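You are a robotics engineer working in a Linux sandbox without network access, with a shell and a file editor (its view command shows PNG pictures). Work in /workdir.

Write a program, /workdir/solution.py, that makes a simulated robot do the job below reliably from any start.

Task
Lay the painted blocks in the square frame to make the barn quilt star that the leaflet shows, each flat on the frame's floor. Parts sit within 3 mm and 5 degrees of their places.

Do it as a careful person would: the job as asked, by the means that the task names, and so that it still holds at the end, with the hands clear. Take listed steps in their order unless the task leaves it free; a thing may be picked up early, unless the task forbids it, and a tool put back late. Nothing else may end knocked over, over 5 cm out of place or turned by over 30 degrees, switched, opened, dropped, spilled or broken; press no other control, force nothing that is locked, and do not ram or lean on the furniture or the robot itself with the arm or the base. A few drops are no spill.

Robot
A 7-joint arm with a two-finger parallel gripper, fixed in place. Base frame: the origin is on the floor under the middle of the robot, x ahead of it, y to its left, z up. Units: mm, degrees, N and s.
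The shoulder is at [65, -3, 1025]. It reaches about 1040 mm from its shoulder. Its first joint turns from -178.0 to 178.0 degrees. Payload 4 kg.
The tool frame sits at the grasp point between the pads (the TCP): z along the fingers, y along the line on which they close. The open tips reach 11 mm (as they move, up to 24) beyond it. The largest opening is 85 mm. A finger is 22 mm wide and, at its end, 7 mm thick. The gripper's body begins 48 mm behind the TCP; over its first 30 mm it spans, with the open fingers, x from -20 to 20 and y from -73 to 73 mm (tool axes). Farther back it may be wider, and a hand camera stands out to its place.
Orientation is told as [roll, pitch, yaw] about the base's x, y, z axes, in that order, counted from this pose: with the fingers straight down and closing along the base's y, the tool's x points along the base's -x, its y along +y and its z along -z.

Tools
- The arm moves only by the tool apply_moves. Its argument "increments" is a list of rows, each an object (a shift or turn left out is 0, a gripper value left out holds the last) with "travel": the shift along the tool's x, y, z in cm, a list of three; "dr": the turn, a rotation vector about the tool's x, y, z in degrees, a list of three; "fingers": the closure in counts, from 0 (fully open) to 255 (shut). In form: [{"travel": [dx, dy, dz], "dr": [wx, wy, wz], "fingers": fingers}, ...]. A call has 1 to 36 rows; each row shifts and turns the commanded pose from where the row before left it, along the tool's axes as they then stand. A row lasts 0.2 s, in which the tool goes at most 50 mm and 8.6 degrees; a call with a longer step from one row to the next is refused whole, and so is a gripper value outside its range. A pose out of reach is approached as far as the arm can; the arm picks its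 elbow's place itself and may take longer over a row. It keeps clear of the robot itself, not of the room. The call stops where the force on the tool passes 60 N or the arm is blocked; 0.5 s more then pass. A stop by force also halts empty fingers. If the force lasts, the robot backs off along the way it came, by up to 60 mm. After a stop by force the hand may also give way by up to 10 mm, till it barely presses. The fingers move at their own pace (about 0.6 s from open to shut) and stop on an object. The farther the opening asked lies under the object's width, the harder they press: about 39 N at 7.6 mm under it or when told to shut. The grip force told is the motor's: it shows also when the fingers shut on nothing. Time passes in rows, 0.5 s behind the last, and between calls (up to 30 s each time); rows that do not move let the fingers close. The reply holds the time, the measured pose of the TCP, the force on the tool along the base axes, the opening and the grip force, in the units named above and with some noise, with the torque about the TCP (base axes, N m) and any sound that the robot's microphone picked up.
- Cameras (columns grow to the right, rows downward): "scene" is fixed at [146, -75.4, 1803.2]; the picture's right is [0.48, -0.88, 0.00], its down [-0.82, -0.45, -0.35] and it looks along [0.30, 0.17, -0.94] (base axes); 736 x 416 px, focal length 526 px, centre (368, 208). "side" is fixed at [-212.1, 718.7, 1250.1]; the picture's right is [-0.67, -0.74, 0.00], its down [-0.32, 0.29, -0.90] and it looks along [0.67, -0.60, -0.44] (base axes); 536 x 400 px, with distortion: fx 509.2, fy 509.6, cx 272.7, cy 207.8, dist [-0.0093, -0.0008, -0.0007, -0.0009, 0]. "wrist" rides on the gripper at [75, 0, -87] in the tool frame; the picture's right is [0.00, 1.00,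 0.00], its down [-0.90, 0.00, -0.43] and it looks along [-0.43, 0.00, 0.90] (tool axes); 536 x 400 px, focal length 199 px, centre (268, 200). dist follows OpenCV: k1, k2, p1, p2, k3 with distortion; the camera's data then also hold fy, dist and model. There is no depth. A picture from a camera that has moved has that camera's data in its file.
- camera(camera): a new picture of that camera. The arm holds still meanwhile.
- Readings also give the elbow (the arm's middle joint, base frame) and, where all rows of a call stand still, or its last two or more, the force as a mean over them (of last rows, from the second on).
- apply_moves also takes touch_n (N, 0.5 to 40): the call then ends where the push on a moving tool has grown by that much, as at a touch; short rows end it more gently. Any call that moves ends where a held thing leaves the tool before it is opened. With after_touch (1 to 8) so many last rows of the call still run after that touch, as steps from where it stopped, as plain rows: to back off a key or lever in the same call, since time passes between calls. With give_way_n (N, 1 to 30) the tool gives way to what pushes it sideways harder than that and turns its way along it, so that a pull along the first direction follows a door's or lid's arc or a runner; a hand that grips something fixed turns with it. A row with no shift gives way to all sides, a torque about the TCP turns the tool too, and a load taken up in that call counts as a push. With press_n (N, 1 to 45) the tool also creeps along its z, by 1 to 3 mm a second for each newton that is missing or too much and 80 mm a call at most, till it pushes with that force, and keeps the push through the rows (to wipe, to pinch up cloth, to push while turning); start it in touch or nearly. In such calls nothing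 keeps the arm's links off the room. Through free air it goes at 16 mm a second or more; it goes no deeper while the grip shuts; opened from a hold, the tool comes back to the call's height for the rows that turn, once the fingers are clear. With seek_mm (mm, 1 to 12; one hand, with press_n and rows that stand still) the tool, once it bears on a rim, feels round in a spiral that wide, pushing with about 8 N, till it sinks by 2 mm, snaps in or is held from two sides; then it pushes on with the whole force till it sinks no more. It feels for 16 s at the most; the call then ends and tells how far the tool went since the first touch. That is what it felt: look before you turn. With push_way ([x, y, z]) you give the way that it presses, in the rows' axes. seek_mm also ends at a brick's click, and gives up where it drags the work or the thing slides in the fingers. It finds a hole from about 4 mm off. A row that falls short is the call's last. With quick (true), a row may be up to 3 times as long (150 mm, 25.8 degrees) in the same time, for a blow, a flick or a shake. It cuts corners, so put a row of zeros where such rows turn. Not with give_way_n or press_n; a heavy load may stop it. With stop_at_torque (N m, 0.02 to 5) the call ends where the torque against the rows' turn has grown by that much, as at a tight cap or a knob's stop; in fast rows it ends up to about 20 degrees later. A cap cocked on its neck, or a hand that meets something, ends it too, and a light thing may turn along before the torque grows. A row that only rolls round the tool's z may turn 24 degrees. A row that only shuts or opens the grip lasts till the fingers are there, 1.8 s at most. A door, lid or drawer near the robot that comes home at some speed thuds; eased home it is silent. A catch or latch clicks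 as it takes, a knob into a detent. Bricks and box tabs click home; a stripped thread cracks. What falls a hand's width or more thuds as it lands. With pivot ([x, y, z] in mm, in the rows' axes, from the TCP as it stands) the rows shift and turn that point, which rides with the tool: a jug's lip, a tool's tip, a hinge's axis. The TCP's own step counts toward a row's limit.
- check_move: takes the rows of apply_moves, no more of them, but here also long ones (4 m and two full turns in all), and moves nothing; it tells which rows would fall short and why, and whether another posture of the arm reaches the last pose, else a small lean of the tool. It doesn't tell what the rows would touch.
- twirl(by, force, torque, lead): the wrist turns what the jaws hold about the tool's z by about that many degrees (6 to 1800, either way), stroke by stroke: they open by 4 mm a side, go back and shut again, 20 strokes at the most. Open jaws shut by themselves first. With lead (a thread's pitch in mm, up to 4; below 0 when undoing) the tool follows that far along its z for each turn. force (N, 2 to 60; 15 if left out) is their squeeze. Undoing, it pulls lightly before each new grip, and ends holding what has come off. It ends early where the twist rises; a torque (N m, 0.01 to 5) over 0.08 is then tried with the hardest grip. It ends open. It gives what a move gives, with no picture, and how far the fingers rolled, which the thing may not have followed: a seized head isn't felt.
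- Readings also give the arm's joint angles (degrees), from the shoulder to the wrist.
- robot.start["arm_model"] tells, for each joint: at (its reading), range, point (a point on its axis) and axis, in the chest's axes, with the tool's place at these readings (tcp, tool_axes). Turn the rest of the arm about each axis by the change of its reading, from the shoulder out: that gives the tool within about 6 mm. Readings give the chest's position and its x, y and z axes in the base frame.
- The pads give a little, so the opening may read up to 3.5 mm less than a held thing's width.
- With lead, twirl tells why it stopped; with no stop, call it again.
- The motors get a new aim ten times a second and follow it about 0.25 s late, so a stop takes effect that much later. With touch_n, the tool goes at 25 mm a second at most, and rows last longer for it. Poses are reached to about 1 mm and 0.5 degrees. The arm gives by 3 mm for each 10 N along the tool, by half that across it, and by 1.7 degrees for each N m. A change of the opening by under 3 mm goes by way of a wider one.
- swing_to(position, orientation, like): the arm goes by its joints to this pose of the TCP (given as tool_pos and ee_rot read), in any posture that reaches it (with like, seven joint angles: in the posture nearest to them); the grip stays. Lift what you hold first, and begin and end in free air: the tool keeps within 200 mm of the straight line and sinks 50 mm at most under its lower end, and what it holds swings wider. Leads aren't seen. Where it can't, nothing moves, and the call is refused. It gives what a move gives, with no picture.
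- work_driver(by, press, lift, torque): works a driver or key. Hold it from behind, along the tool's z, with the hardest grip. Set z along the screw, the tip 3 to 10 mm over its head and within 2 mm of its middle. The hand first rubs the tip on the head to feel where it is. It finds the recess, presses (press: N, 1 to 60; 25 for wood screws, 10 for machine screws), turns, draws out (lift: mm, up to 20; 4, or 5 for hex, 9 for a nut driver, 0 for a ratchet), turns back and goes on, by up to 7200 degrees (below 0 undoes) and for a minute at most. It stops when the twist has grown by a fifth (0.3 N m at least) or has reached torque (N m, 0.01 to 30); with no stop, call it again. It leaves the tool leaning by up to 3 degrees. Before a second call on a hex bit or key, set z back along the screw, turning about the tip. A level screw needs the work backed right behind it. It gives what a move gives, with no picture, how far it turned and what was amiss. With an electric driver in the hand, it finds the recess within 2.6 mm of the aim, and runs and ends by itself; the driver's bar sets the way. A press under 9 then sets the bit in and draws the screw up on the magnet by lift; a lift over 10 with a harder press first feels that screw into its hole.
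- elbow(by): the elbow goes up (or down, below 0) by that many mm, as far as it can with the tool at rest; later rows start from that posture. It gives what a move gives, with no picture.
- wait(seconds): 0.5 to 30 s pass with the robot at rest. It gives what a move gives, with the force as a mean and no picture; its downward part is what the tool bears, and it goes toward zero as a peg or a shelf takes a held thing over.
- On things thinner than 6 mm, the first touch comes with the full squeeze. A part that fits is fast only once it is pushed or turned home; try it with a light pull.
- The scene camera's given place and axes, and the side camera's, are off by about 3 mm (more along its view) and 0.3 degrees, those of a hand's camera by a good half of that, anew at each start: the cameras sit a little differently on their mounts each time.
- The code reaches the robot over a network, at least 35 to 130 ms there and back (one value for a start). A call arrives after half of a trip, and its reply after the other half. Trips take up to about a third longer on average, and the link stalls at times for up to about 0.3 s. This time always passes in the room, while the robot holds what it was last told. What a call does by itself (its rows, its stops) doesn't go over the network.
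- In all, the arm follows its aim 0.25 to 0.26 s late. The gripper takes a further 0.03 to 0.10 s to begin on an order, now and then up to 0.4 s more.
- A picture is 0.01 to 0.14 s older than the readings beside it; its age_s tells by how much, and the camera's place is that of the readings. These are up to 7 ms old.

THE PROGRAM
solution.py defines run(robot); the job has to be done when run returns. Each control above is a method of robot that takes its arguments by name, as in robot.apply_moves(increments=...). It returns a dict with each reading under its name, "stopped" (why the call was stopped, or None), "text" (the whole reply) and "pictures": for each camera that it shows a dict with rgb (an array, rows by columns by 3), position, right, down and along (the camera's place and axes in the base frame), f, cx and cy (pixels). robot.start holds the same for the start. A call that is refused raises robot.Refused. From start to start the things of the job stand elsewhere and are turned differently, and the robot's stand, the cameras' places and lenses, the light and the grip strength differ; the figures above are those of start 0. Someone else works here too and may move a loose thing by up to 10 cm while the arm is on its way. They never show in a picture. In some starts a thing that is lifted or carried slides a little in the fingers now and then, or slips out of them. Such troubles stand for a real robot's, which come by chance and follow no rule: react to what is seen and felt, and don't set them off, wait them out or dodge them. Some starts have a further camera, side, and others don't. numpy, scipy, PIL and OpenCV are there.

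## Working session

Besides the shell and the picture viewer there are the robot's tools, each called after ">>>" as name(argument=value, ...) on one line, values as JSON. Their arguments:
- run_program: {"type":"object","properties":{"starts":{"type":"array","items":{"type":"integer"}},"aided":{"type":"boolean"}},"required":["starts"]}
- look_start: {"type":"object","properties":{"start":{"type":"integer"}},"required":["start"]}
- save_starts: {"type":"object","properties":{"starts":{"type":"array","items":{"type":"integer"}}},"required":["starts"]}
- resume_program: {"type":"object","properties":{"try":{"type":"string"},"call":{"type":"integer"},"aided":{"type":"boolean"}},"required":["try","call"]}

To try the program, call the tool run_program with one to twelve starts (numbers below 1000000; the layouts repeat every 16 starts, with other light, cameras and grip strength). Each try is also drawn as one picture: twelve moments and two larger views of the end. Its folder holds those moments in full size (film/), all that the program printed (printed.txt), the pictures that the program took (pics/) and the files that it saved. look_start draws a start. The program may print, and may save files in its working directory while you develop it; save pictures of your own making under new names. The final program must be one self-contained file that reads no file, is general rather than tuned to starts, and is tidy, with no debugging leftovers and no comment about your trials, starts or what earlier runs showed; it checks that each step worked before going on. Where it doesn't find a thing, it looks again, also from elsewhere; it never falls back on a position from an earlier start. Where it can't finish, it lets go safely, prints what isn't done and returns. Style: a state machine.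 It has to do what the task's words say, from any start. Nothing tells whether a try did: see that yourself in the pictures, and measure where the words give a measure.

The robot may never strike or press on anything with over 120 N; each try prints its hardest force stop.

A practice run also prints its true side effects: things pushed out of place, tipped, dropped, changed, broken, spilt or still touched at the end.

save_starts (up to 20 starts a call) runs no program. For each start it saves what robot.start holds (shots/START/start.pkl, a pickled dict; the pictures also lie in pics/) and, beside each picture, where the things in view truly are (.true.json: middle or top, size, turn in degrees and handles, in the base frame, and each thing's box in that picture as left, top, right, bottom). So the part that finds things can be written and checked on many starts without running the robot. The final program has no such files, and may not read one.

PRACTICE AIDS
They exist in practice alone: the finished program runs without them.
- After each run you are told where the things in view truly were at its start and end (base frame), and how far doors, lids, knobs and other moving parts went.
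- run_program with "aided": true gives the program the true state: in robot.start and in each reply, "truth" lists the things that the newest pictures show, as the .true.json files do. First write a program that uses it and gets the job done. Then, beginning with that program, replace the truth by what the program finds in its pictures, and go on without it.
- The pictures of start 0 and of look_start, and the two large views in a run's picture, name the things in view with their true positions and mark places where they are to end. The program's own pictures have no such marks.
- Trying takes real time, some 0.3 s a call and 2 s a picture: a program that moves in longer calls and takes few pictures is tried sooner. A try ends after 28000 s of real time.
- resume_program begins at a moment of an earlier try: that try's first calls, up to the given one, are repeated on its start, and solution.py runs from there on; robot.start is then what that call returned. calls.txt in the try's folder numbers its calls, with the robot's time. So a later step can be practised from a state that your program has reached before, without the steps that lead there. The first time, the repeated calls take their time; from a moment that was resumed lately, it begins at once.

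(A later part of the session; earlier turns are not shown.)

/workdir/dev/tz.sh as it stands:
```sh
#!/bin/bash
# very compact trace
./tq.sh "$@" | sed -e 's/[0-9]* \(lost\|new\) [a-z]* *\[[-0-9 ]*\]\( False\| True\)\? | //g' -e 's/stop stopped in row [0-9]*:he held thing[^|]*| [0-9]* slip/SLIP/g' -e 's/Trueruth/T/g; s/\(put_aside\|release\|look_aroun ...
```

```bash
cd /workdir && cat src/6_job.py
```

```text
# ---------------------------------------------------------------- the job

class GiveUp(Exception):
    """The job cannot be finished."""


class Job:
    """The state machine: each state is a method that returns the next state."""

    TWIST_LIMIT = 165
    TOUCH = 2.5
    IN_PLACE, NEARLY_IN_PLACE = (2.3, 3.8), (7.0, 12.0)  # mm and degrees
    DROP_COST = 30
    SLIDE_LAG = 0.8
    RETRY_OFFSETS = [(0, 0), (0, 0), (0.6, 0.6), (-0.6, -0.6), (0.6, -0.6), (-0.6, 0.6)]
    # Views from high up: degrees to the left of the frame, the hand's lean and its distance from the robot.
    LEAFLET_VIEWS = [(0, 20, 470), (-15, 25, 500), (15, 25, 500), (0, 10, 400), (-35, 25, 450), (35, 25, 450)]
    TABLE_VIEWS = [(-28, 18, 470), (0, 5, 420), (28, 18, 470), (24, 30, 600), (50, 0, 430), (-24, 30, 600),
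                   (-50, 0, 430), (0, 0, 310)]
    FRAME_VIEWS = [(0, 5, 420), (-15, 15, 480), (15, 15, 480), (0, 0, 330)]
    # Views of the frame from close by: the hand's twist, the camera's height and its shift to the side.
    MOUNT_VIEWS = [(130, 215, 0), (75, 175, 90), (20, 150, -90), (-20, 250, 120), (-75, 215, -100), (-130, 175, 0)]

    def __init__(self, robot):
        self.robot, self.arm, self.scene = robot, Arm(robot), Scene()
        picture = robot.start["pictures"]["wrist"]
        camera, axes = pose_of(picture["position"]), [picture[axis] for axis in ("right", "down", "along")]
        camera[:3, :3] = Rotation.from_matrix(np.transpose(axes)).as_matrix()
        self.mount = inverse(self.arm.pose) @ camera
        self.table_tint = None
        self.slots = star()
        self.slot = self.block = self.goal = None
        self.grip = self.in_hand = None
        self.direct, self.opening = True, 85.0
        self.slid = self.tipped = self.measured = False
        self.tries = collections.Counter()
        self.setbacks = collections.Counter()

    def run(self):
        state = self.begin
        while state:
            try:
                self.count("steps", 2000)
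                state = state()
            except Slipped:
                state = self.recover_from_slip
            except (Blocked, self.robot.Refused, ValueError, cv2.error):
                state = self.back_off
            except GiveUp as reason:
                state = self.give_up(reason)

    def count(self, what, limit):
        self.tries[what] += 1
        if self.tries[what] > limit:
            raise GiveUp(f"too many {what}")

    # ---- looking and travelling

    @property
    def held(self):
        return self.block if self.in_hand is not None else None

    def picture(self):
        picture = self.robot.camera(camera="wrist")["pictures"]["wrist"]
        return View(picture, self.arm.pose, self.arm.opening, self.mount, self.table_tint)

    def look(self):
        """Takes a picture and brings the scene, and the held block's place in the hand, up to date."""
        view = self.picture()
        if self.held:
            self.held.pose = self.arm.pose @ self.in_hand
            self.slid |= self.scene.follow_held(view, self.held)
            self.in_hand = inverse(self.arm.pose) @ self.held.pose
        self.scene.update(view, self.held)
        return view

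    def look_from_all_sides(self, point, twists, slant):
        views = []
        for twist in sorted(twists, reverse=bool(self.arm.twist(self.arm.aim) > 0)):
            self.travel(self.looking_at(point, 175, twist, slant), opening=85)
            views.append(self.look())
        return views

    def look_round_frame(self):
        frame = self.scene.frame
        twists = wrap(np.add(QUARTERS, yaw_of(frame.pose) - self.arm.bearing(frame.place)[0])).clip(-155, 155)
        return self.look_from_all_sides(frame.place + RIM_HEIGHT * UP, twists, 0.6)

    def obstacles(self):
        return Obstacles(self.scene, self.held)

    def hover(self, hand, obstacles=None):
        """The pose raised as far as needed for the hand, and what it holds, to pass over everything there."""
        scene = self.scene
        lowest, radius = lowest_point(hand, 40), max(65, 3 * lean_of(hand))
        if self.held:
            lowest = min(lowest, apply(hand @ self.in_hand, self.held.kind.corners)[:, 2].min())
            radius = max(radius, self.held.kind.radius + 35)
        usual = scene.table + CENTRE.height + FLOOR_HEIGHT * scene.in_frame(hand[:3, 3], radius)
        top = max((obstacles or self.obstacles()).top_near(hand[:3, 3], radius), usual)
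        return raised(hand, max(0.0, top + 10 - lowest))

    def travel(self, end, opening=None):
        if self.arm.contorted():
            self.straighten()
        self.fly(end, opening)

    def straighten(self):
        """Takes the hand high up and brings the arm back into its usual posture."""
        arm = self.arm
        bearing = arm.bearing(arm.pose[:3, 3])[0]
        self.fly(raised(self.overview(bearing, 0, 400), 30))
        arm.unwind(raised(self.overview(bearing + aside, 0, distance), 30)
                   for aside in (0, -20, 20, -40, 40) for distance in (400, 340, 460))

    def fly(self, end, opening=None):
        """Goes to a pose, over the things on the table and round the leaflet and the robot's own stand."""
        arm, obstacles = self.arm, self.obstacles()
        straight = [arm.aim] + arm.between(arm.aim, end, 30)
        aside = np.cross(UP, end[:3, 3] - arm.aim[:3, 3])
        aside /= max(norm(aside), 1.0)
        routes = []
        for bend in (0, -60, 60, -120, 120, -180, 180, -260, 260):
            bends = bend * np.sin(np.linspace(0, np.pi, len(straight)))
            route = [self.hover(shifted(pose, aside * size), obstacles) for pose, size in zip(straight, bends)]
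            margin = min(min(obstacles.from_leaflet(pose, 85) - 10, arm.leeway(pose) / 2)
                         for pose in route[1:-1] or route)
            routes.append((margin, route))
            if margin > 0:
                break
        arm.move(*max(routes, key=lambda item: item[0])[1], end, opening=opening)

    def reach_cost(self, hand):
        """What speaks against working at a pose; infinite where the arm cannot."""
        arm = self.arm
        twist, lean = abs(arm.twist(hand)), lean_of(hand)
        if twist + lean > self.TWIST_LIMIT or lean > MOST_LEAN + 3:
            return np.inf
        if not (arm.reaches(hand) and arm.reaches(raised(backed(hand, lean), 45))):
            return np.inf
        return twist / 100 + max(0.0, twist - 130) / 8 + lean / 8

    def looking_at(self, point, height, twist, slant=0.25):
        """A pose within reach from which the camera, at this height over a point, has it in full view."""
        bearing, distance = self.arm.bearing(point)
        obstacles = self.obstacles()
        for short in range(0, 400, 20):
            lean = np.degrees(np.arctan2(short, height))
            hand = self.arm.facing(self.arm.shoulder * [1, 1, 0] + (max(distance, 330) - short) * heading(bearing)
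                                   + (point[2] + height - 88) * UP, twist, min(lean, 35))
            hand = hand @ pose_of((slant * height - 75, 0, 0))
            if self.free_to_look(hand, obstacles):
                return hand
        return self.overview(bearing)

    def free_to_look(self, hand, obstacles):
        return self.arm.reaches(hand) and obstacles.from_leaflet(hand, 85) > 5

    def overview(self, bearing, lean=12.0, distance=450.0):
        """A pose high over the table."""
        return self.arm.facing(self.arm.shoulder + distance * heading(bearing) + 85 * UP, 0, lean)

    # ---- getting ready

    def begin(self):
        arm = self.arm
        arm.move(raised(arm.aim, max(0.0, arm.shoulder[2] + 105 - arm.aim[2, 3])), opening=85)
        arm.unwind([raised(self.overview(25, 0, 400), 20)])
        return self.find_frame

    def find_frame(self):
        scene = self.scene
        for distance, lean in ((450, 12), (380, 0), (500, 22)):
            for bearing in (25, 0, 50, -30, 80, -60, -90, 110):
                self.arm.move(self.overview(bearing, lean, distance))
                view = self.picture()
                scene.find_frame(view)
                if scene.frame:
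                    self.table_tint = view.table_tint
                    return self.find_leaflet
        raise GiveUp("the frame was not found")

    def find_leaflet(self):
        scene = self.scene
        bearing = self.arm.bearing(scene.frame.place)[0]
        for aside, lean, distance in self.LEAFLET_VIEWS:
            self.arm.move(self.overview(bearing + aside, lean, distance))
            view = self.picture()
            scene.find_leaflet(view)
            if scene.leaflet:
                scene.update(view)
                return self.feel_floor
        raise GiveUp("the leaflet was not found")

    def feel_floor(self):
        """Touches the frame's floor, so that all heights are known against the fingertips."""
        self.count("tries to feel the frame's floor", 6)
        arm, scene = self.arm, self.scene
        self.travel(self.looking_at(scene.frame.place, 260, 0), opening=0)
        self.look()
        floor = arm.facing(scene.frame.place + (FLOOR_HEIGHT + tip_reach(0)) * UP, 0)
        self.travel(raised(floor, 22))
        touched = arm.move(raised(floor, -14), step=1.5, touch=self.TOUCH)
        tips = arm.pose[:3, 3] - tip_reach(0) * UP
        arm.move(raised(floor, 90))
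        self.look()
        if not (touched and scene.frame.sure and scene.in_frame(tips, -20)):
            return self.feel_floor
        scene.blocks, rise = [], tips[2] - FLOOR_HEIGHT - scene.table
        for thing in scene.things():
            thing.pose = raised(thing.pose, rise)
        return self.calibrate

    def calibrate(self):
        """Finds how the camera sits on the hand, from views of the frame from all sides."""
        self.count("tries to calibrate the camera", 5)
        scene, views = self.scene, []
        for twist, height, aside in self.MOUNT_VIEWS:
            hand = self.looking_at(scene.frame.place + RIM_HEIGHT * UP, height, twist)
            beside = hand @ pose_of((0, aside, 0))
            self.travel(beside if self.free_to_look(beside, self.obstacles()) else hand, opening=85)
            views.append(self.picture())
        mount, pose, support = fit_mount(scene.frame, views, [scene.leaflet], self.mount)
        if support < 0.55:
            self.travel(self.overview(self.arm.bearing(pose[:3, 3])[0]))
            self.look()
            return self.calibrate
        self.mount, scene.frame.pose, scene.blocks = mount, pose, []
        for view in views:
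            scene.update(view)
        return self.survey

    def survey(self):
        """Looks over the table until every block is known, from other places each time round."""
        self.count("searches of the table", 12)
        scene, rounds = self.scene, self.tries["searches of the table"]
        bearing = self.arm.bearing(scene.frame.place)[0] + (-9, 0, 9)[rounds % 3]
        for number, (aside, lean, distance) in enumerate(self.TABLE_VIEWS):
            self.travel(self.overview(bearing + aside, lean, distance), opening=85)
            self.look()
            if not scene.missing() and (number >= 2 or rounds > 1):
                return self.choose
        guesses = [block for block in scene.blocks if not block.known and block.kind in scene.missing()]
        return self.search_frame if rounds % 2 == 0 and not guesses or rounds % 4 == 0 else self.choose

    def regain_frame(self):
        """Looks from high up for the frame, which is not where it was."""
        self.count("searches for the frame", 12)
        bearing = self.arm.bearing(self.scene.frame.place)[0]
        for aside, lean, distance in self.FRAME_VIEWS:
            self.travel(self.overview(bearing + aside, lean, distance))
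            self.look()
            if not self.scene.frame_lost:
                return self.carry if self.held else self.choose
        return self.regain_frame

    # ---- choosing what to move

    def occupant(self, slot, limits):
        scene = self.scene
        return next((block for block in filter(scene.lies_flat, scene.blocks)
                     if slot.holds(scene.frame, block, *limits)), None)

    def choose(self):
        """Decides what comes next: a block to put right, one to take out of the way or the next one to lay."""
        scene = self.scene
        if scene.frame_lost:
            return self.regain_frame
        laid = {self.occupant(slot, self.NEARLY_IN_PLACE): slot for slot in self.slots}
        laid.pop(None, None)
        self.slot = next((slot for slot in self.slots if slot not in laid.values()), None)
        loose = [block for block in scene.blocks if block not in laid]
        strays = [block for block in loose if scene.in_frame(block.middle, 25)]
        if strays and self.slot:
            return self.choose_among(strays)
        doubtful = [block for block in laid if not block.sure]
        askew = [block for block, slot in laid.items() if not slot.holds(scene.frame, block, *self.IN_PLACE)]
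        if self.slot and not askew:
            askew = self.crowding(laid)
        if (doubtful or askew or not self.slot) and not self.measured:
            return self.measure
        if doubtful:
            self.block = doubtful[0]
            return self.examine
        if askew:
            self.block = min(askew, key=lambda block: self.setbacks[block])
            self.slot = laid[self.block]
            self.goal = self.slot.nearest(scene.frame, self.block, self.slot.aim)
            return self.slide if self.setbacks[self.block] < 3 else self.choose_among([self.block])
        if not self.slot:
            return self.finish
        wanted = self.hemming(laid) or [block for block in loose if block.kind is self.slot.kind]
        return self.choose_among(wanted) if wanted else self.survey

    def beside_slot(self, laid):
        """A block as it is to lie in the next slot, and the laid blocks close beside it, the nearest first."""
        next_block = Thing(self.slot.kind, self.scene.frame.pose @ self.slot.aim)
        points = apply(next_block.pose, next_block.kind.points)
        beside = [block for block in neighbours(self.scene, next_block, next_block.pose) if block in laid]
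        return next_block, sorted(beside, key=lambda block: block.distance(points).min())

    def crowding(self, laid):
        """The laid block that most narrows the next slot, where that has become too tight."""
        next_block, beside = self.beside_slot(laid)
        beside = [block for block in beside if self.setbacks[block] < 2]
        return beside[:1] if beside and best_seat(self.scene, next_block, next_block.pose)[1] <= 0.8 else []

    def hemming(self, laid):
        """The blocks of later steps that lie beside the next slot, if they leave the fingers no room there."""
        step, obstacles = BLOCKS.index(self.slot.kind), self.obstacles()
        later = [block for block in self.beside_slot(laid)[1] if BLOCKS.index(block.kind) > step]
< truncated lines 313-359 >
...if room > -0.7 else np.inf)
            if direct and cost < best:
                cost += self.laying_cost(grip, obstacles)
            if cost < best:
                best, self.direct, self.grip, self.opening = cost, direct, grip, opening
        return best

    def measure(self):
        """Measures the frame and the blocks in it from its four sides."""
        self.count("checks of the star", 60)
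        self.scene.measure(self.look_round_frame())
        self.measured = True
        return self.choose

    def examine(self):
        """Looks at a block from four sides to learn how it lies."""
        self.count("examinations of a block", 120)
        scene, block = self.scene, self.block
        scene.examine(block, self.look_from_all_sides(block.middle, (-135, -45, 45, 135), 0.6))
        return self.choose if block in scene.blocks or self.setbacks[block.kind] > 3 else self.look_around

    # ---- picking a block up

    def still_there(self):
        return self.block in self.scene.blocks and self.block.sure and not self.scene.frame_lost

    def approach(self):
        """Hovers over the block and makes sure of it and of the grip."""
        self.count("tries to reach a block", 120)
        self.travel(self.hover(backed(self.block.pose @ self.grip.hand, 22)), self.opening)
        self.look()
        if not self.still_there():
            return self.look_around
        if self.plan(self.block, self.direct) == np.inf:
            return self.choose
        error = difference(backed(self.block.pose @ self.grip.hand, 22), self.arm.aim)
        return self.grasp if norm(error[:2]) < 15 and norm(error[3:]) < 20 else self.approach

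    def look_around(self):
        """Looks from higher up at the place where a block was expected."""
        kind, near, views = self.block.kind, self.block.middle, []
        self.setbacks[kind] += 1
        for twist in (0, 110, -110):
            if kind in self.scene.missing():
                self.travel(self.looking_at(near, 290, twist), opening=85)
                views.append(self.look())
        if kind in self.scene.missing() and self.scene.in_frame(near, 60):
            views += self.look_round_frame()
        return self.examine if self.find_fallen(kind, views, near) else self.choose

    def search_frame(self):
        """Looks whether a missing block lies on top of those in the frame."""
        views = self.look_round_frame()
        found = any(self.find_fallen(kind, views, self.scene.frame.place) for kind in BLOCKS)
        return self.examine if found else self.choose

    def find_fallen(self, kind, views, near):
        """Puts a guess from several views in the place of the other guesses of a kind. Returns whether there is one."""
        scene = self.scene
        if kind not in scene.missing():
            return False
        guesses = [block for block in scene.blocks if not block.known and block.kind is kind]
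        scene.blocks = [block for block in scene.blocks if block not in guesses]
        self.block = scene.guess_at(kind, views, near)
        scene.blocks += [] if self.block else guesses
        return self.block is not None

    def grasp(self):
        """Takes the block. The fingers first close only to a little under its width, so as not to shoot it away."""
        arm, block, grip = self.arm, self.block, self.grip
        hand = block.pose @ grip.hand
        self.setbacks.update([block, grip])
        arm.move(self.hover(backed(hand, 22)), backed(hand, 22), opening=self.opening)
        if arm.move(hand, step=4, touch=4):
            return self.miss
        self.look()
        if not self.still_there() or norm(difference(block.pose @ grip.hand, hand)) > 4:
            self.withdraw()
            return self.choose if block in self.scene.blocks else self.look_around
        arm.settle(block.pose @ grip.hand, 0.6, 3)
        self.scene.untouched = False
        for opening in (grip.width - 5, 0):
            arm.fingers(opening)
            if abs(arm.opening - grip.width) > 3:
                arm.fingers(self.opening)
                return self.miss
        self.in_hand, arm.held_width = inverse(arm.pose) @ block.pose, grip.width
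        self.look()
        self.slid = self.tipped = False
        self.measured &= not self.scene.in_frame(block.place, 25)
        arm.move(raised(arm.aim, 22), step=6)
        return self.carry if self.direct else self.put_aside

    def miss(self):
        """Gives up a grasp that did not feel as it should."""
        self.block.known = self.block.sure = self.measured = False
        self.setbacks[self.grip.width] += 2
        self.withdraw()
        return self.examine

    def withdraw(self):
        """Draws the empty fingers back and up, and looks."""
        arm = self.arm
        arm.move(backed(arm.aim, 16), step=4)
        arm.move(backed(arm.aim, 20), self.hover(backed(arm.aim, 34)))
        self.look()

    # ---- laying it down

    def holding(self, pose):
        """The pose of the hand that has the held block at this pose."""
        return pose @ inverse(self.in_hand)

    def held_seat(self):
        """The held block's pose in its slot, if it can be laid as it sits in the fingers, and its drop."""
        _, pose, drop = self.seat(inverse(self.in_hand), self.grip.width, self.obstacles())
        return None if self.slid else pose, drop

    def carry(self):
        """Brings the block over its slot, wherever the frame now stands."""
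        self.count("tries to lay a block", 120)
        if self.scene.frame_lost:
            return self.regain_frame
        seat, _ = self.held_seat()
        if seat is None:
            return self.put_aside
        self.travel(self.hover(self.holding(seat)))
        self.look()
        return self.insert if self.seat_still_at(seat) else self.carry

    def seat_still_at(self, seat):
        now, _ = self.held_seat()
        return now is not None and norm(difference(now, seat)) < 5 and not self.scene.frame_lost

    def insert(self):
        """Lowers the block to just over the edges round its slot, takes aim anew and lets it down in one go."""
        arm, scene, block = self.arm, self.scene, self.block
        seat, drop = self.held_seat()
        over = min(self.obstacles().top_near(seat[:3, 3], block.kind.radius + 8) - seat[2, 3], CORNER.height) + 3.5
        offset = [*self.RETRY_OFFSETS[self.setbacks[self.slot] % len(self.RETRY_OFFSETS)], 0, 0, 0, 0]
        self.measured = False
        if not arm.move(self.holding(raised(best_seat(scene, block, seat)[0], over)), step=4, touch=self.TOUCH):
            self.look()
            if self.seat_still_at(seat):
                seat, drop = self.held_seat()
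                entry = nudged(best_seat(scene, block, seat)[0], offset)
                end = entry if block.kind is POINT else seat
                arm.settle(self.holding(raised(entry, over)), 0.6, 4)
                arm.move(*[self.holding(raised(pose, height)) for pose, height in
                           ((entry, drop + 4.5), (end, drop + 2), (end, drop or -4))], step=1.3, touch=self.TOUCH)
                if (arm.pose @ self.in_hand)[2, 3] < seat[2, 3] + drop + 4.5:
                    return self.release
        self.setbacks[self.slot] += 1
        arm.move(self.hover(arm.aim), step=6)
        return self.carry if self.setbacks[self.slot] % 4 else self.put_aside

    def release(self):
        """Opens the fingers as far as there is room, draws them back and sees how the block lies."""
        arm, scene, block, obstacles = self.arm, self.scene, self.block, self.obstacles()
        spare = next((spare for spare in (10, 7) if obstacles.room(arm.pose, self.grip.width + spare) > 2), 4.5)
        pose = arm.pose @ self.in_hand
        block.pose, block.known, block.sure = scene.flattened(pose), pose[2, 2] > 0.95 and not self.tipped, False
        if scene.in_frame(block.place):
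            self.setbacks.clear()
        self.in_hand, arm.held_width = None, 0.0
        arm.fingers(self.grip.width + (LET_GO if self.tipped else spare))
        if self.tipped:
            arm.move(drawn_away(arm.aim), step=2.5)
        self.withdraw()
        if not block.known:
            return self.examine
        return self.choose if block in scene.blocks else self.look_around

    def resting_place(self):
        """A free place on the table for the held block, from which it can be laid, and whether it is tipped there."""
        arm, scene, block, obstacles = self.arm, self.scene, self.block, self.obstacles()
        next_grips = [(grip.cost + self.laying_cost(grip, obstacles), grip) for grip in GRIPS[block.kind]
                      if block.kind is self.slot.kind and grip.lean < 1]

        def cost(pose):
            hand = self.holding(pose)
            hands = [raised(hand, 2), raised(drawn_away(hand), 2)] if tipped else [hand]
            effort = max(map(self.reach_cost, hands)) + abs(arm.twist(hand) - arm.twist(arm.aim)) / 90
            room = min(obstacles.room(hand, self.grip.width + LET_GO) for hand in hands) if effort < np.inf else 0
            if room < 1:
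                return np.inf
            flat = scene.flattened(pose)
            afterwards = min([60] + [price + self.reach_cost(flat @ grip.hand) for price, grip in next_grips])
            return effort + 3 * (Obstacles.PLENTY - room) + afterwards

        for _, down, tipped in ways_down(block.kind, inverse(self.in_hand), self.grip.width):
            height = scene.table + (block.kind.corners @ down).max()
            for spot in scene.free_spots(block, arm):
                pose = min((pose_of([*spot, height], yaw) @ set_down(down) for yaw in range(0, 360, 15)), key=cost)
                if cost(pose) < np.inf:
                    return pose, tipped
        raise GiveUp("no free place on the table")

    def put_aside(self):
        """Sets the held block down on a free part of the table."""
        self.count("blocks set aside", 80)
        arm, block = self.arm, self.block
        pose, self.tipped = self.resting_place()
        self.travel(self.hover(self.holding(pose)))
        self.look()
        if self.obstacles().top_near(pose[:3, 3], block.kind.radius + 3) > self.scene.table:
            return self.put_aside
        arm.move(self.hover(self.holding(pose)), self.holding(raised(pose, 12)), step=12)
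        arm.move(self.holding(raised(pose, -8)), step=1.5, touch=self.TOUCH)
        return self.release

    # ---- troubles and the end

    def slide(self):
        """Sets the shut fingertips on a block and slides it to the goal."""
        self.count("tries to slide a block into place", 60)
        arm, scene, block, obstacles = self.arm, self.scene, self.block, Obstacles(self.scene, self.block)
        self.setbacks[block] += 1
        shift, top = inverse(block.pose) @ self.goal, block.summit
        hand = min((arm.facing(top + tip_reach(0) * UP, twist) for twist in range(-135, 136, 15)),
                   key=lambda hand: self.reach_cost(hand) - 2 * obstacles.room(hand, 0))
        self.travel(self.hover(hand), opening=0)
        self.look()
        if not self.still_there() or norm(block.summit - top) > 4:
            return self.choose
        if not arm.move(raised(hand, 5), step=8, touch=self.TOUCH):
            arm.move(raised(hand, -5), step=1, touch=self.TOUCH)
        pressed = raised(arm.aim, -1.5)
        end = block.pose @ shift @ inverse(block.pose) @ pressed
        way = difference(end, pressed)[:3]
        end[:3, 3] += self.SLIDE_LAG * way / max(norm(way), 1.0)
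        arm.move(pressed, end, raised(end, 6), step=1)
        block.known = block.sure = scene.lies_flat(block)
        block.pose = block.pose @ shift
        self.measured = False
        self.withdraw()
        return self.choose if block.known and block in scene.blocks else self.examine

    def make_room(self):
        """Frees a block that the fingers cannot get round: lifts a neighbour away, or slides it toward the open."""
        scene, block = self.scene, self.block
        bottom = apply(block.pose, block.kind.corners)[:, 2].min()
        if bottom < scene.flattened(block.pose)[2, 3] + 12 or self.setbacks[block] > 2:
            beside = sorted(neighbours(scene, block, block.pose), key=lambda other: other.distance(block.middle))
            if any(other.sure and self.plan(other, False) < np.inf for other in beside):
                return self.approach
        obstacles = Obstacles(scene, block)
        points = np.vstack([obstacles.points, obstacles.leaflet])
        points = points[points[:, 2] > bottom + 3] - block.middle
        ways = [20 * heading(angle) for angle in range(0, 360, 30)]
        self.block = block
        self.goal = shifted(block.pose, max(ways, key=lambda way: norm((points - way)[:, :2]).min()))
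        return self.slide

    def recover_from_slip(self):
        self.count("blocks that slipped from the fingers", 25)
        arm, scene, block = self.arm, self.scene, self.block
        if self.held:
            block.pose = scene.flattened(arm.pose @ self.in_hand)
            self.in_hand, arm.held_width, self.measured = None, 0.0, False
            scene.blocks.remove(block)
        arm.move(raised(arm.aim, 50), step=10)
        arm.fingers(85)
        self.look()
        return self.look_around

    def back_off(self):
        """Gets clear after a step was cut short, and brings the arm back into its usual posture."""
        self.count("stops of the arm", 15)
        arm = self.arm
        self.measured = False
        self.setbacks[self.grip] += 3
        with contextlib.suppress(Blocked):
            arm.move(raised(arm.aim, 60), step=15)
        if not self.tries["searches of the table"]:
            return self.begin
        self.straighten()
        return self.put_aside if self.held else self.choose

    def finish(self):
        self.travel(self.overview(self.arm.bearing(self.scene.frame.place)[0], 0, 380))
        print("The star is laid.")

    def give_up(self, reason):
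        """Sets down what is held, takes the hand up and tells what is left to do."""
        arm = self.arm
        with contextlib.suppress(GiveUp, Slipped, Blocked, self.robot.Refused):
            self.tries.clear()
            state = self.put_aside
            while self.held:
                state = state()
        with contextlib.suppress(Slipped, Blocked, self.robot.Refused):
            if self.held:
                arm.move(raised(arm.aim, self.scene.table - arm.aim[2, 3]), step=3, touch=self.TOUCH)
                arm.held_width = 0.0
                arm.fingers(arm.opening + 10)
            arm.move(raised(arm.aim, 80), step=10)
        left = collections.Counter(slot.kind.name for slot in self.slots if not self.occupant(slot, self.IN_PLACE))
        listed = ", ".join(f"{count} x {name}" for name, count in left.items())
        print(f"Not finished ({reason}). Not in place: {listed or 'unconfirmed'}.")


def run(robot):
    Job(robot).run()
```

```bash
cd /workdir && sed -n 236,300p src/6_job.py
```

```text
        self.count("searches of the table", 12)
        scene, rounds = self.scene, self.tries["searches of the table"]
        bearing = self.arm.bearing(scene.frame.place)[0] + (-9, 0, 9)[rounds % 3]
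        for number, (aside, lean, distance) in enumerate(self.TABLE_VIEWS):
            self.travel(self.overview(bearing + aside, lean, distance), opening=85)
            self.look()
            if not scene.missing() and (number >= 2 or rounds > 1):
                return self.choose
        guesses = [block for block in scene.blocks if not block.known and block.kind in scene.missing()]
        return self.search_frame if rounds % 2 == 0 and not guesses or rounds % 4 == 0 else self.choose

    def regain_frame(self):
        """Looks from high up for the frame, which is not where it was."""
        self.count("searches for the frame", 12)
        bearing = self.arm.bearing(self.scene.frame.place)[0]
        for aside, lean, distance in self.FRAME_VIEWS:
            self.travel(self.overview(bearing + aside, lean, distance))
            self.look()
            if not self.scene.frame_lost:
                return self.carry if self.held else self.choose
        return self.regain_frame

    # ---- choosing what to move

    def occupant(self, slot, limits):
        scene = self.scene
        return next((block for block in filter(scene.lies_flat, scene.blocks)
                     if slot.holds(scene.frame, block, *limits)), None)

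    def choose(self):
        """Decides what comes next: a block to put right, one to take out of the way or the next one to lay."""
        scene = self.scene
        if scene.frame_lost:
            return self.regain_frame
        laid = {self.occupant(slot, self.NEARLY_IN_PLACE): slot for slot in self.slots}
        laid.pop(None, None)
        self.slot = next((slot for slot in self.slots if slot not in laid.values()), None)
        loose = [block for block in scene.blocks if block not in laid]
        strays = [block for block in loose if scene.in_frame(block.middle, 25)]
        if strays and self.slot:
            return self.choose_among(strays)
        doubtful = [block for block in laid if not block.sure]
        askew = [block for block, slot in laid.items() if not slot.holds(scene.frame, block, *self.IN_PLACE)]
        if self.slot and not askew:
            askew = self.crowding(laid)
        if (doubtful or askew or not self.slot) and not self.measured:
            return self.measure
        if doubtful:
            self.block = doubtful[0]
            return self.examine
        if askew:
            self.block = min(askew, key=lambda block: self.setbacks[block])
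            self.slot = laid[self.block]
            self.goal = self.slot.nearest(scene.frame, self.block, self.slot.aim)
            return self.slide if self.setbacks[self.block] < 3 else self.choose_among([self.block])
        if not self.slot:
            return self.finish
        wanted = self.hemming(laid) or [block for block in loose if block.kind is self.slot.kind]
        return self.choose_among(wanted) if wanted else self.survey

    def beside_slot(self, laid):
        """A block as it is to lie in the next slot, and the laid blocks close beside it, the nearest first."""
        next_block = Thing(self.slot.kind, self.scene.frame.pose @ self.slot.aim)
        points = apply(next_block.pose, next_block.kind.points)
        beside = [block for block in neighbours(self.scene, next_block, next_block.pose) if block in laid]
```

```bash
cd /workdir && cat src/4_scene.py
```

```text
# ---------------------------------------------------------------- what is on the table

def pattern(*parts):
    """Points, each with a score for every colour that a picture may show there."""
    scores = [[values.get(colour, 0.0) for colour in range(8)] for points, values in parts for _ in points]
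    return np.vstack([points for points, _ in parts]), np.array(scores)


FRAME_PATTERN = pattern(
    (at_height(np.vstack([along_outline(square(FRAME_SIDE - inset), 14) for inset in (10, 28)]), RIM_HEIGHT),
     {DARK: 1, PALE: 0.3, TABLE: -2, WOOD: -0.5}),
    (at_height(np.vstack([along_outline(square(side), 20) for side in (90, 160)]), RIM_HEIGHT),
     {WOOD: 1, RED: 1, BLUE: 1, YELLOW: 1, PALE: 0.3, TABLE: -2, DARK: -0.5}),
    (at_height(along_outline(square(FRAME_SIDE + 14), 14), RIM_HEIGHT), {TABLE: 1, WOOD: 0.3, DARK: -0.5}))
BORDER = along_outline(SHEET * [0.975, 0.965] + [0, 5], 10)
AROUND = along_outline(SHEET * [1.03, 1.04] - [0, 6], 10)
LEAFLET_PATTERN = pattern(
    (on_sheet(BORDER[BORDER[:, 1] < 200]), {PALE: 1, DARK: 0.5, TABLE: -2}),
    (on_sheet(over_outline(SHEET, 45, 20)), {PALE: 0.5, DARK: 0.5, RED: 1, BLUE: 1, WOOD: 0.5, TABLE: -2}),
    (on_sheet(AROUND[AROUND[:, 1] < 200]), {TABLE: 1, PALE: -0.5}))


def pattern_score(view, marks):
    points, scores = marks
    return lambda poses: scores[np.arange(len(points)), view.label_at(view.project(apply(poses, points)))].sum(axis=1)


def agreement(view, marks, pose, others):
    """The share of a pattern that is in sight, and its mean score there."""
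    points, scores = apply(pose, marks[0]), marks[1]
    seen = view.sees(points, others)
    return seen.mean(), scores[seen, view.label_at(view.project(points[seen]))].sum() / max(seen.sum(), 1)


def blobs(mask, least):
    """The pixels (column, row) of each patch of a mask, the largest first."""
    mask = cv2.morphologyEx(mask.astype(np.uint8), cv2.MORPH_OPEN, np.ones((3, 3), np.uint8))
    _, numbers, stats, _ = cv2.connectedComponentsWithStats(mask, connectivity=4)
    order = [k for k in np.argsort(-stats[:, 4]) if k and stats[k, 4] >= least]
    return [np.argwhere(numbers == k)[:, ::-1] for k in order]


class Scene:
    """The frame, the leaflet and the blocks, kept up to date from each picture."""

    SURE = 0.58

    def __init__(self):
        self.frame = self.leaflet = None
        self.frame_lost = False
        self.untouched = True  # till the first block is lifted, all lie flat, so that one view tells a block's pose
        self.blocks = []
        self.spots = np.stack(np.meshgrid(*[np.arange(-1100.0, 1101, 10)] * 2), axis=-1)
        self.tabletop = np.zeros(self.spots.shape[:2], bool)

    @property
    def table(self):
        return self.frame.place[2]

    def things(self, *but):
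        return [thing for thing in [self.frame, self.leaflet, *self.blocks] if thing and thing not in but]

    def missing(self):
        known = collections.Counter(block.kind for block in self.blocks if block.known)
        return [kind for kind in BLOCKS if known[kind] < kind.count]

    def in_frame(self, point, margin=0.0):
        return abs(apply(inverse(self.frame.pose), point)[:2]).max() < FRAME_OPENING / 2 + margin

    def in_front_of(self, block):
        """The things that may hide a block's top."""
        return self.things(block, self.frame if self.in_frame(block.place, 20) else None)

    def flattened(self, pose):
        """The pose set flat on the table or on the frame's floor."""
        return pose_of([*pose[:2, 3], self.table + FLOOR_HEIGHT * self.in_frame(pose[:3, 3])], yaw_of(pose))

    def lies_flat(self, block):
        return norm(difference(block.pose, self.flattened(block.pose))) < 0.5

    def find_frame(self, view):
        """Finds the empty frame, and from its size the table's height."""
        for pixels in blobs(view.labels == WOOD, 800):
            corners = view.on_level(pixels, view.eye[2] - 100)
            middle, sides, yaw = cv2.minAreaRect(corners[:, :2].astype(np.float32))
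            depth = 100 * FRAME_OPENING / max(sides)
            if min(sides) < 0.75 * max(sides) or not 200 < depth < 800:
                continue
            place = view.eye + (np.append(middle, corners[0, 2]) - view.eye) * depth / 100 - FLOOR_HEIGHT * UP
            pose, _ = search(pattern_score(view, FRAME_PATTERN), pose_of(place, yaw), [25, 25, 30, 0, 0, 10])
            fit = Fit(Thing(FRAME, pose), [view], [], [10, 10, 20, 0, 0, 5])
            share, score = agreement(view, FRAME_PATTERN, fit.pose, [])
            if share > 0.85 and score > 0.7 and fit.support > 0.6:
                self.frame = Thing(FRAME, fit.pose)
                return

    def find_leaflet(self, view):
        """Finds the leaflet, which stands behind the frame and faces the robot."""
        score = pattern_score(view, LEAFLET_PATTERN)
        bearing = np.degrees(np.arctan2(self.frame.place[1], self.frame.place[0]))
        behind = pose_of(self.frame.place + 230 * heading(bearing), bearing)
        pose, _ = search(score, behind, [280, 280, 0, 0, 0, 60], 6000)
        pose, _ = search(score, pose, [30, 30, 0, 0, 0, 8])
        share, score = agreement(view, LEAFLET_PATTERN, pose, [])
        if share > 0.7 and score > 0.7:
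            self.leaflet = Thing(LEAFLET, pose)

    def update(self, view, held=None):
        spots = np.dstack([self.spots, np.full(self.tabletop.shape, self.table)])
        self.tabletop |= (view.label_at(view.project(spots)) == TABLE) & view.looks_down_on(spots)
        self.follow_leaflet(view)
        self.follow_frame(view, held)
        if self.frame_lost:
            return
        for block in self.blocks[:]:
            if block is not held:
                self.follow_block(view, block)
        for kind in (CENTRE, POINT, CORNER, SIDE):
            self.find_blocks(view, kind)

    def follow_leaflet(self, view):
        others = self.things(self.leaflet)
        share, score = agreement(view, LEAFLET_PATTERN, self.leaflet.pose, others)
        if share > 0.3 and score < 0.55:
            pose, _ = search(pattern_score(view, LEAFLET_PATTERN), self.leaflet.pose, [110, 110, 0, 0, 0, 25], 3000)
            share, score = agreement(view, LEAFLET_PATTERN, pose, others)
            if share > 0.3 and score > 0.75:
                self.leaflet.pose = pose

    def follow_frame(self, view, held):
        """Fits the frame anew, and moves the blocks in it along. frame.sure tells whether this view pinned it down."""
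        frame = self.frame
        inside = [block for block in self.blocks if block is not held and self.in_frame(block.place, 20)]
        others = self.things(frame, *inside)
        frame.sure = False
        expected, found = agreement(view, FRAME_PATTERN, frame.pose, others)
        if expected < 0.2:
            return
        for moved in (False, True):
            pose = frame.pose
            if moved:
                pose, _ = search(pattern_score(view, FRAME_PATTERN), pose, [120, 120, 0, 0, 0, 45], 5000, 7)
            shift = pose @ inverse(frame.pose)
            carried = [Thing(block.kind, shift @ block.pose) for block in inside]
            fit = Fit(Thing(FRAME, pose), [view], others + carried, [4, 4, 0, 0, 0, 2], (6, 3, 1.5))
            share, score = agreement(view, FRAME_PATTERN, fit.pose, others)
            pinned = norm(fit.doubt[:2]) < 1.0
            likely = score > 0.65 and fit.support > 0.4
            if moved:
                likely = likely and pinned and share > 0.25
            else:
                likely = likely or pinned and fit.support > 0.8
            if likely:
                if pinned:
                    self.move_frame(fit.pose, inside)
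                    frame.sure, self.frame_lost = norm(fit.doubt[:2]) < 0.5, False
                return
        self.frame_lost |= found < 0.45 and view.looks_down_on(frame.place)

    def move_frame(self, pose, inside):
        shift = pose @ inverse(self.frame.pose)
        for thing in [self.frame, *inside]:
            thing.pose = shift @ thing.pose

    def showing(self, view, block):
        """The share of a block's upper faces in sight, and the shares of that in its colour and in the ground's."""
        upward = block.kind.probe_normals @ block.pose[2, :3] > 0.5
        probes, colours = apply(block.pose, block.kind.probes[upward]), block.kind.probe_colours[upward]
        labels = view.label_at(view.project(probes))
        right = (labels == colours) | (labels == block.kind.colour) | (colours == YELLOW) & (labels == WOOD)
        bare = ~right & np.isin(labels, (TABLE, WOOD))
        seen = view.sees(probes, self.in_front_of(block))
        return seen.mean(), right[seen].sum() / max(seen.sum(), 1), bare[seen].sum() / max(seen.sum(), 1)

    def follow_block(self, view, block):
        """Refines a block's pose, or forgets it if it is no longer there. One in the frame may merely be covered."""
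        share, right, bare = self.showing(view, block)
        distance, inside = norm(block.place - view.eye), self.in_frame(block.place)
        if share < 0.6 or not view.looks_down_on(block.place):
            return
        if right > 0.9 and distance > max(1.1 * block.seen_from, 220):
            return
        if right < 0.6 and (distance < 1.5 * block.seen_from or right < 0.3):
            block.sure = False
            if bare > 0.4 or not (inside and block.known):
                self.blocks.remove(block)
        elif (block.known or self.untouched) and (self.frame.sure or not inside):
            fit = self.fit_again(view, block)
            if fit.support > self.SURE:
                block.pose, block.seen_from = fit.pose, distance
                block.known = block.sure = True
            elif share > 0.9 and distance < 220 and fit.support < (0.35 if inside else 0.5):
                block.sure = False

    def fit_again(self, view, block):
        """Fits a block in one view, close to where it was."""
        others, inside = self.things(block), self.in_frame(block.place)
        if not self.lies_flat(block):
            return Fit(block, [view], others, [1, 1, 0.3, 0.5, 0.5, 2])
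        fit = Fit(block, [view], others, (0.7 if inside else 3) * ON_A_LEVEL)
        if fit.support > 0.75:
            return fit
        wider = Fit(block, [view], others, 3 * ON_A_LEVEL, (6, 3, 1.5)) if inside else self.fit_flat(view, block, 14)
        return best_fit([fit, wider], 0.1)

    def follow_held(self, view, block):
        """Refines the pose of the block in the fingers. Returns whether it has slid or turned there."""
        others = self.things(block)
        level = Fit(block, [view], others, [1.5, 1.5, 0.3, 0.3, 0.3, 2])
        fit = level
        if level.support < 0.75:
            fit = best_fit([level, Fit(block, [view], others, [3, 3, 3, 5, 5, 5], (5, 3, 2, 1.5))], 0.3)
        if fit.support < 0.45:
            pose, _ = search(self.outline_score([view], block), block.pose, [10, 10, 8, 15, 15, 10], 1500, 8)
            fit = best_fit([fit, Fit(Thing(block.kind, pose), [view], others, [2, 2, 2, 4, 4, 4])], 0.2)
        if fit.support < 0.4:
            return True
        step = difference(fit.pose, block.pose)
        slid = fit is not level or norm(step[:3]) > 1.6 or norm(step[3:]) > 2.5
        poor_contrast = self.in_frame(block.place, 20) and not slid
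        block.pose = nudged(block.pose, step * (0.4 if poor_contrast else 1.0))
        return slid

    def free_spots(self, block, arm):
        """Places on the table with room for a block and the open fingers, the best first."""
        inland = cv2.distanceTransform(self.tabletop.astype(np.uint8), cv2.DIST_L2, 3) * 10
        chosen = (inland > 25) & (self.spots % 20 == 0).all(axis=-1)
        spots = at_height(self.spots[chosen], self.table + 5)
        room = np.min([thing.distance(spots) for thing in self.things(block)] + [inland[chosen] + 10], axis=0)
        awkward = np.maximum(abs(arm.bearing(spots)[1] - 500) - 120, 0)
        value = 6 * np.minimum(room, block.kind.radius + 40) - 0.2 * norm(spots - block.place) - 3 * awkward
        order = np.argsort(-value)
        return spots[order[room[order] > block.kind.radius + 6][:150], :2]

    def outline_score(self, views, block):
        """Scores poses of a block by how well its outline takes in the unexplained pixels of its colour."""
        others = self.in_front_of(block)
        sums = []
        for view in views:
            covered = view.covered_by(others)
            for solid in block.kind.solids:
                own = view.labels == solid.colour
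                weights = np.where(own, 1.0, np.where(covered, -0.2, -1.0))
                weights[own & self.explained(view, solid.colour, block, 0) | (view.labels == HIDDEN)] = 0
                if block.kind is CENTRE and solid.colour == RED:
                    weights[view.labels == YELLOW] = 1
                sums.append((view, solid, np.pad(weights.cumsum(axis=1), ((0, 0), (1, 0)))))
        return lambda poses: sum(view.enclosed(rows, solid, poses) for view, solid, rows in sums)

    def explained(self, view, colour, but=None, margin=2.0):
        """The pixels where a colour is no sign of a further block."""
        alike = [block for block in self.blocks if block is not but and colour in block.kind.probe_colours]
        mask = view.covered_by(alike, margin) | view.covered_by([self.leaflet], margin + 1)
        if colour == PALE:
            mask |= ~view.outline(at_height(self.table_outline(), self.table))
        return mask

    def table_outline(self):
        solid = cv2.erode(self.tabletop.astype(np.uint8), np.ones((3, 3), np.uint8)) > 0
        hull = cv2.convexHull(np.vstack([self.spots[solid], self.frame.place[:2]]).astype(np.float32))[:, 0]
        return along_outline(hull.astype(float), 15) if len(hull) > 2 else hull

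    def fit_flat(self, view, block, reach):
        turn = 180 // len(block.kind.turns)
        pose, _ = search(self.outline_score([view], block), block.pose, [reach, reach, 0, 0, 0, turn], 100 + 3 * turn)
        return Fit(Thing(block.kind, pose), [view], self.things(block), 3 * ON_A_LEVEL)

    def find_blocks(self, view, kind):
        """Adds the blocks of a kind that the view shows and that are not known yet."""
        solid = kind.solids[-1]
        top = cv2.contourArea(solid.corners[-len(solid.corners) // 2:, :2].astype(np.float32))
        for pixels in blobs((view.labels == solid.colour) & ~self.explained(view, solid.colour), 25):
            middle = view.on_level(pixels.mean(axis=0), self.table + FLOOR_HEIGHT + solid.middle[2])
            level = self.table + FLOOR_HEIGHT * self.in_frame(middle)
            middle = view.on_level(pixels.mean(axis=0), level + solid.middle[2])
            depth = (middle - view.eye) @ view.pose[:3, 2]
            size = len(pixels) * (depth / view.focal) ** 2 / top
            if not 0.3 < size < 7 or not view.looks_down_on(middle):
                continue
            if kind is not CENTRE and not self.on_table(view, pixels):
                continue
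            block = Thing(kind, pose_of([*middle[:2], level]), seen_from=norm(middle - view.eye))
            fit = self.fit_flat(view, block, 25)
            block.pose, fits = fit.pose, fit.support > self.SURE
            block.known = block.sure = fits and self.untouched
            share, right, _ = self.showing(view, block)
            likely = share > 0.55 and (right > 0.7 if fits else right > 0.5 and kind in self.missing())
            if likely and (kind is not SIDE or self.stands_alone(view, block)):
                self.add(block)

    def guess_at(self, kind, views, near):
        """Guesses at a block that may lie anyhow: where the views agree on its colour outside the known blocks."""
        across, heights = np.arange(-220, 221, 5.0), self.table + np.arange(6, 90, 5.0)
        points = np.stack(np.meshgrid(near[0] + across, near[1] + across, heights), axis=-1)
        votes = np.zeros(points.shape[:-1])
        for view in views:
            fresh = (view.labels == kind.colour) & ~self.explained(view, kind.colour, margin=1.0)
            votes += view.label_at(view.project(points), fresh)
        chosen = votes > 0
        for view in views:
            other = view.label_at(view.project(points[chosen])) != kind.colour
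            votes[chosen] -= 1.5 * (other & view.sees(points[chosen], self.things(self.frame)))
        votes[chosen] *= np.min([thing.distance(points[chosen]) for thing in self.things(self.frame)], axis=0) > 0
        votes = ndimage.gaussian_filter(np.maximum(votes, 0), 1.3, mode="constant")
        if votes.max() < 0.15:
            return None
        self.blocks.append(Thing(kind, pose_of(points.reshape(-1, 3)[votes.argmax()] - kind.height / 2 * UP)))
        return self.blocks[-1]

    def add(self, block):
        """Takes a block in, unless it would share its room with one that is better known."""
        rivals = [other for other in self.blocks
                  if min(other.distance(block.middle), block.distance(other.middle)) < 0.5]
        if block.kind is CENTRE and block.sure or all(block.sure and not other.sure for other in rivals):
            self.blocks = [other for other in self.blocks if other not in rivals] + [block]

    def stands_alone(self, view, block):
        """Whether a pale block is more than a corner of some larger pale surface."""
        ring = view.covered_by([block], 6) & ~view.covered_by([block], 2.5) & (view.labels != HIDDEN)
        ring &= ~view.covered_by([self.leaflet, self.frame] + [other for other in self.blocks if other.kind is SIDE])
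        return (view.labels[ring] == PALE).sum() <= 0.3 * ring.sum()

    def on_table(self, view, pixels):
        """Whether a patch is set in the table or the frame, and is neither part of the room nor of the centre block."""
        patch = np.zeros(view.labels.shape, np.uint8)
        patch[pixels[:, 1], pixels[:, 0]] = 1
        ring = (cv2.dilate(patch, np.ones((11, 11), np.uint8)) > cv2.dilate(patch, np.ones((5, 5), np.uint8)))
        ring &= (view.labels != HIDDEN) & ~view.covered_by(self.blocks, 1)
        if (view.labels[ring] == YELLOW).sum() > 5:
            return False
        return ring.sum() < 10 or ((view.labels == TABLE) | view.covered_by([self.frame]))[ring].mean() > 0.4

    def refit(self, block, views):
        """Fits a block in several views: flat, unless its edges clearly say otherwise."""
        others = self.things(block)
        free = Fit(block, views, others, ANYHOW, (4, 2, 1.5))
        free.pose = max((free.pose @ flip for flip in block.kind.flips), key=lambda pose: pose[2, 2])
        start = block.pose if self.lies_flat(block) else self.flattened(free.pose)
        flat = Fit(Thing(block.kind, start), views, others, 2 * ON_A_LEVEL, (4, 2, 1.5))
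        step = difference(free.pose, flat.pose)
        level = step[2] < 2.5 and norm(step[3:5]) < 4
        fit = best_fit([flat, free], 0.2)
        block.pose, block.sure = self.flattened(fit.pose) if level else fit.pose, fit.support > 0.45
        block.known |= block.sure
        block.seen_from = min(norm(view.eye - block.place) for view in views)

    def measure(self, views):
        """Fits the frame and the blocks in it in several views at once."""
        inside = [block for block in self.blocks if self.in_frame(block.place, 20)]
        self.move_frame(Fit(self.frame, views, self.things(self.frame), 2 * ON_A_LEVEL).pose, inside)
        for block in inside:
            self.refit(block, views)

    def examine(self, block, views):
        """Finds a block's pose from several views, however it lies, or forgets it."""
        self.blocks = [other for other in self.blocks if other is not block
                       and (other.known or other.kind is not block.kind or norm(other.middle - block.middle) > 55)]
        score = self.outline_score(views, block)
        lower = pose_of((0, 0, -block.kind.height / 2))
        faces = block.kind.solids[0].normals[{CENTRE: [0], CORNER: [0, 2]}.get(block.kind, [0, 2, 4])]
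        poses = [block.pose]
        for face in np.repeat(faces, 5, axis=0):
            start = pose_of(block.middle) @ set_down(face)
            pose, _ = search(lambda poses: score(poses @ lower), start, [22, 22, 22, 30, 30, 180], 1500)
            poses.append(search(lambda poses: score(poses @ lower), pose, [8, 8, 8, 25, 25, 25], 200, 8)[0] @ lower)
        fits = [Fit(Thing(block.kind, pose), views, self.things(), ANYHOW, (4, 3, 2, 1.5)) for pose in poses]
        values = score(np.array([fit.pose for fit in fits]))
        block.pose = fits[np.argmax(values / max(values.max(), 1) + [2 * fit.support for fit in fits])].pose
        self.refit(block, views)
        if block.sure:
            self.add(block)
```

```bash
cd /workdir && ./ty.sh 023_start105 2>/dev/null | tail -40 | cut -c1-220 || true; ls dev | head -80; cat dev/ty.sh
```

```text
c1.py
core.py
debug.py
ed.py
ev.py
exp1.py
lib.py
q1.py
r1.py
r2.py
r3.py
r4.py
s1.py
showlog.py
sm.py
src_v1
src_v2
src_v3
t1.py
t2.py
t3.py
t4.py
t5.py
t6.py
tq.sh
tr.sh
ty.sh
tz.sh
u1.py
u2.py
u3.py
u4.py
u5.py
u6.py
u7.py
v0.py
w1.py
w2.py
w3.py
w4.py
w5.py
w6.py
w7.py
w8.py
w9.py
x1.py
y1.py
y2.py
y3.py
y4.py
y5.py
y6.py
z1.py
z2.py
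#!/bin/bash
./tz.sh "$@" | grep -v "^[0-9]* release | [0-9]* grasp slot [0-9]* [^|]*| $" | sed -e 's/[0-9]* put_aside | [0-9]* release/aside/; s/[0-9]* look_around | [0-9]* examine | //; s/ | [0-9]* slip//; s/grasp slot/g/; s/lean /L/; s/cost /c/; s/measured \([0-9]*\) worst/M\1/' | cut -c1-330
```

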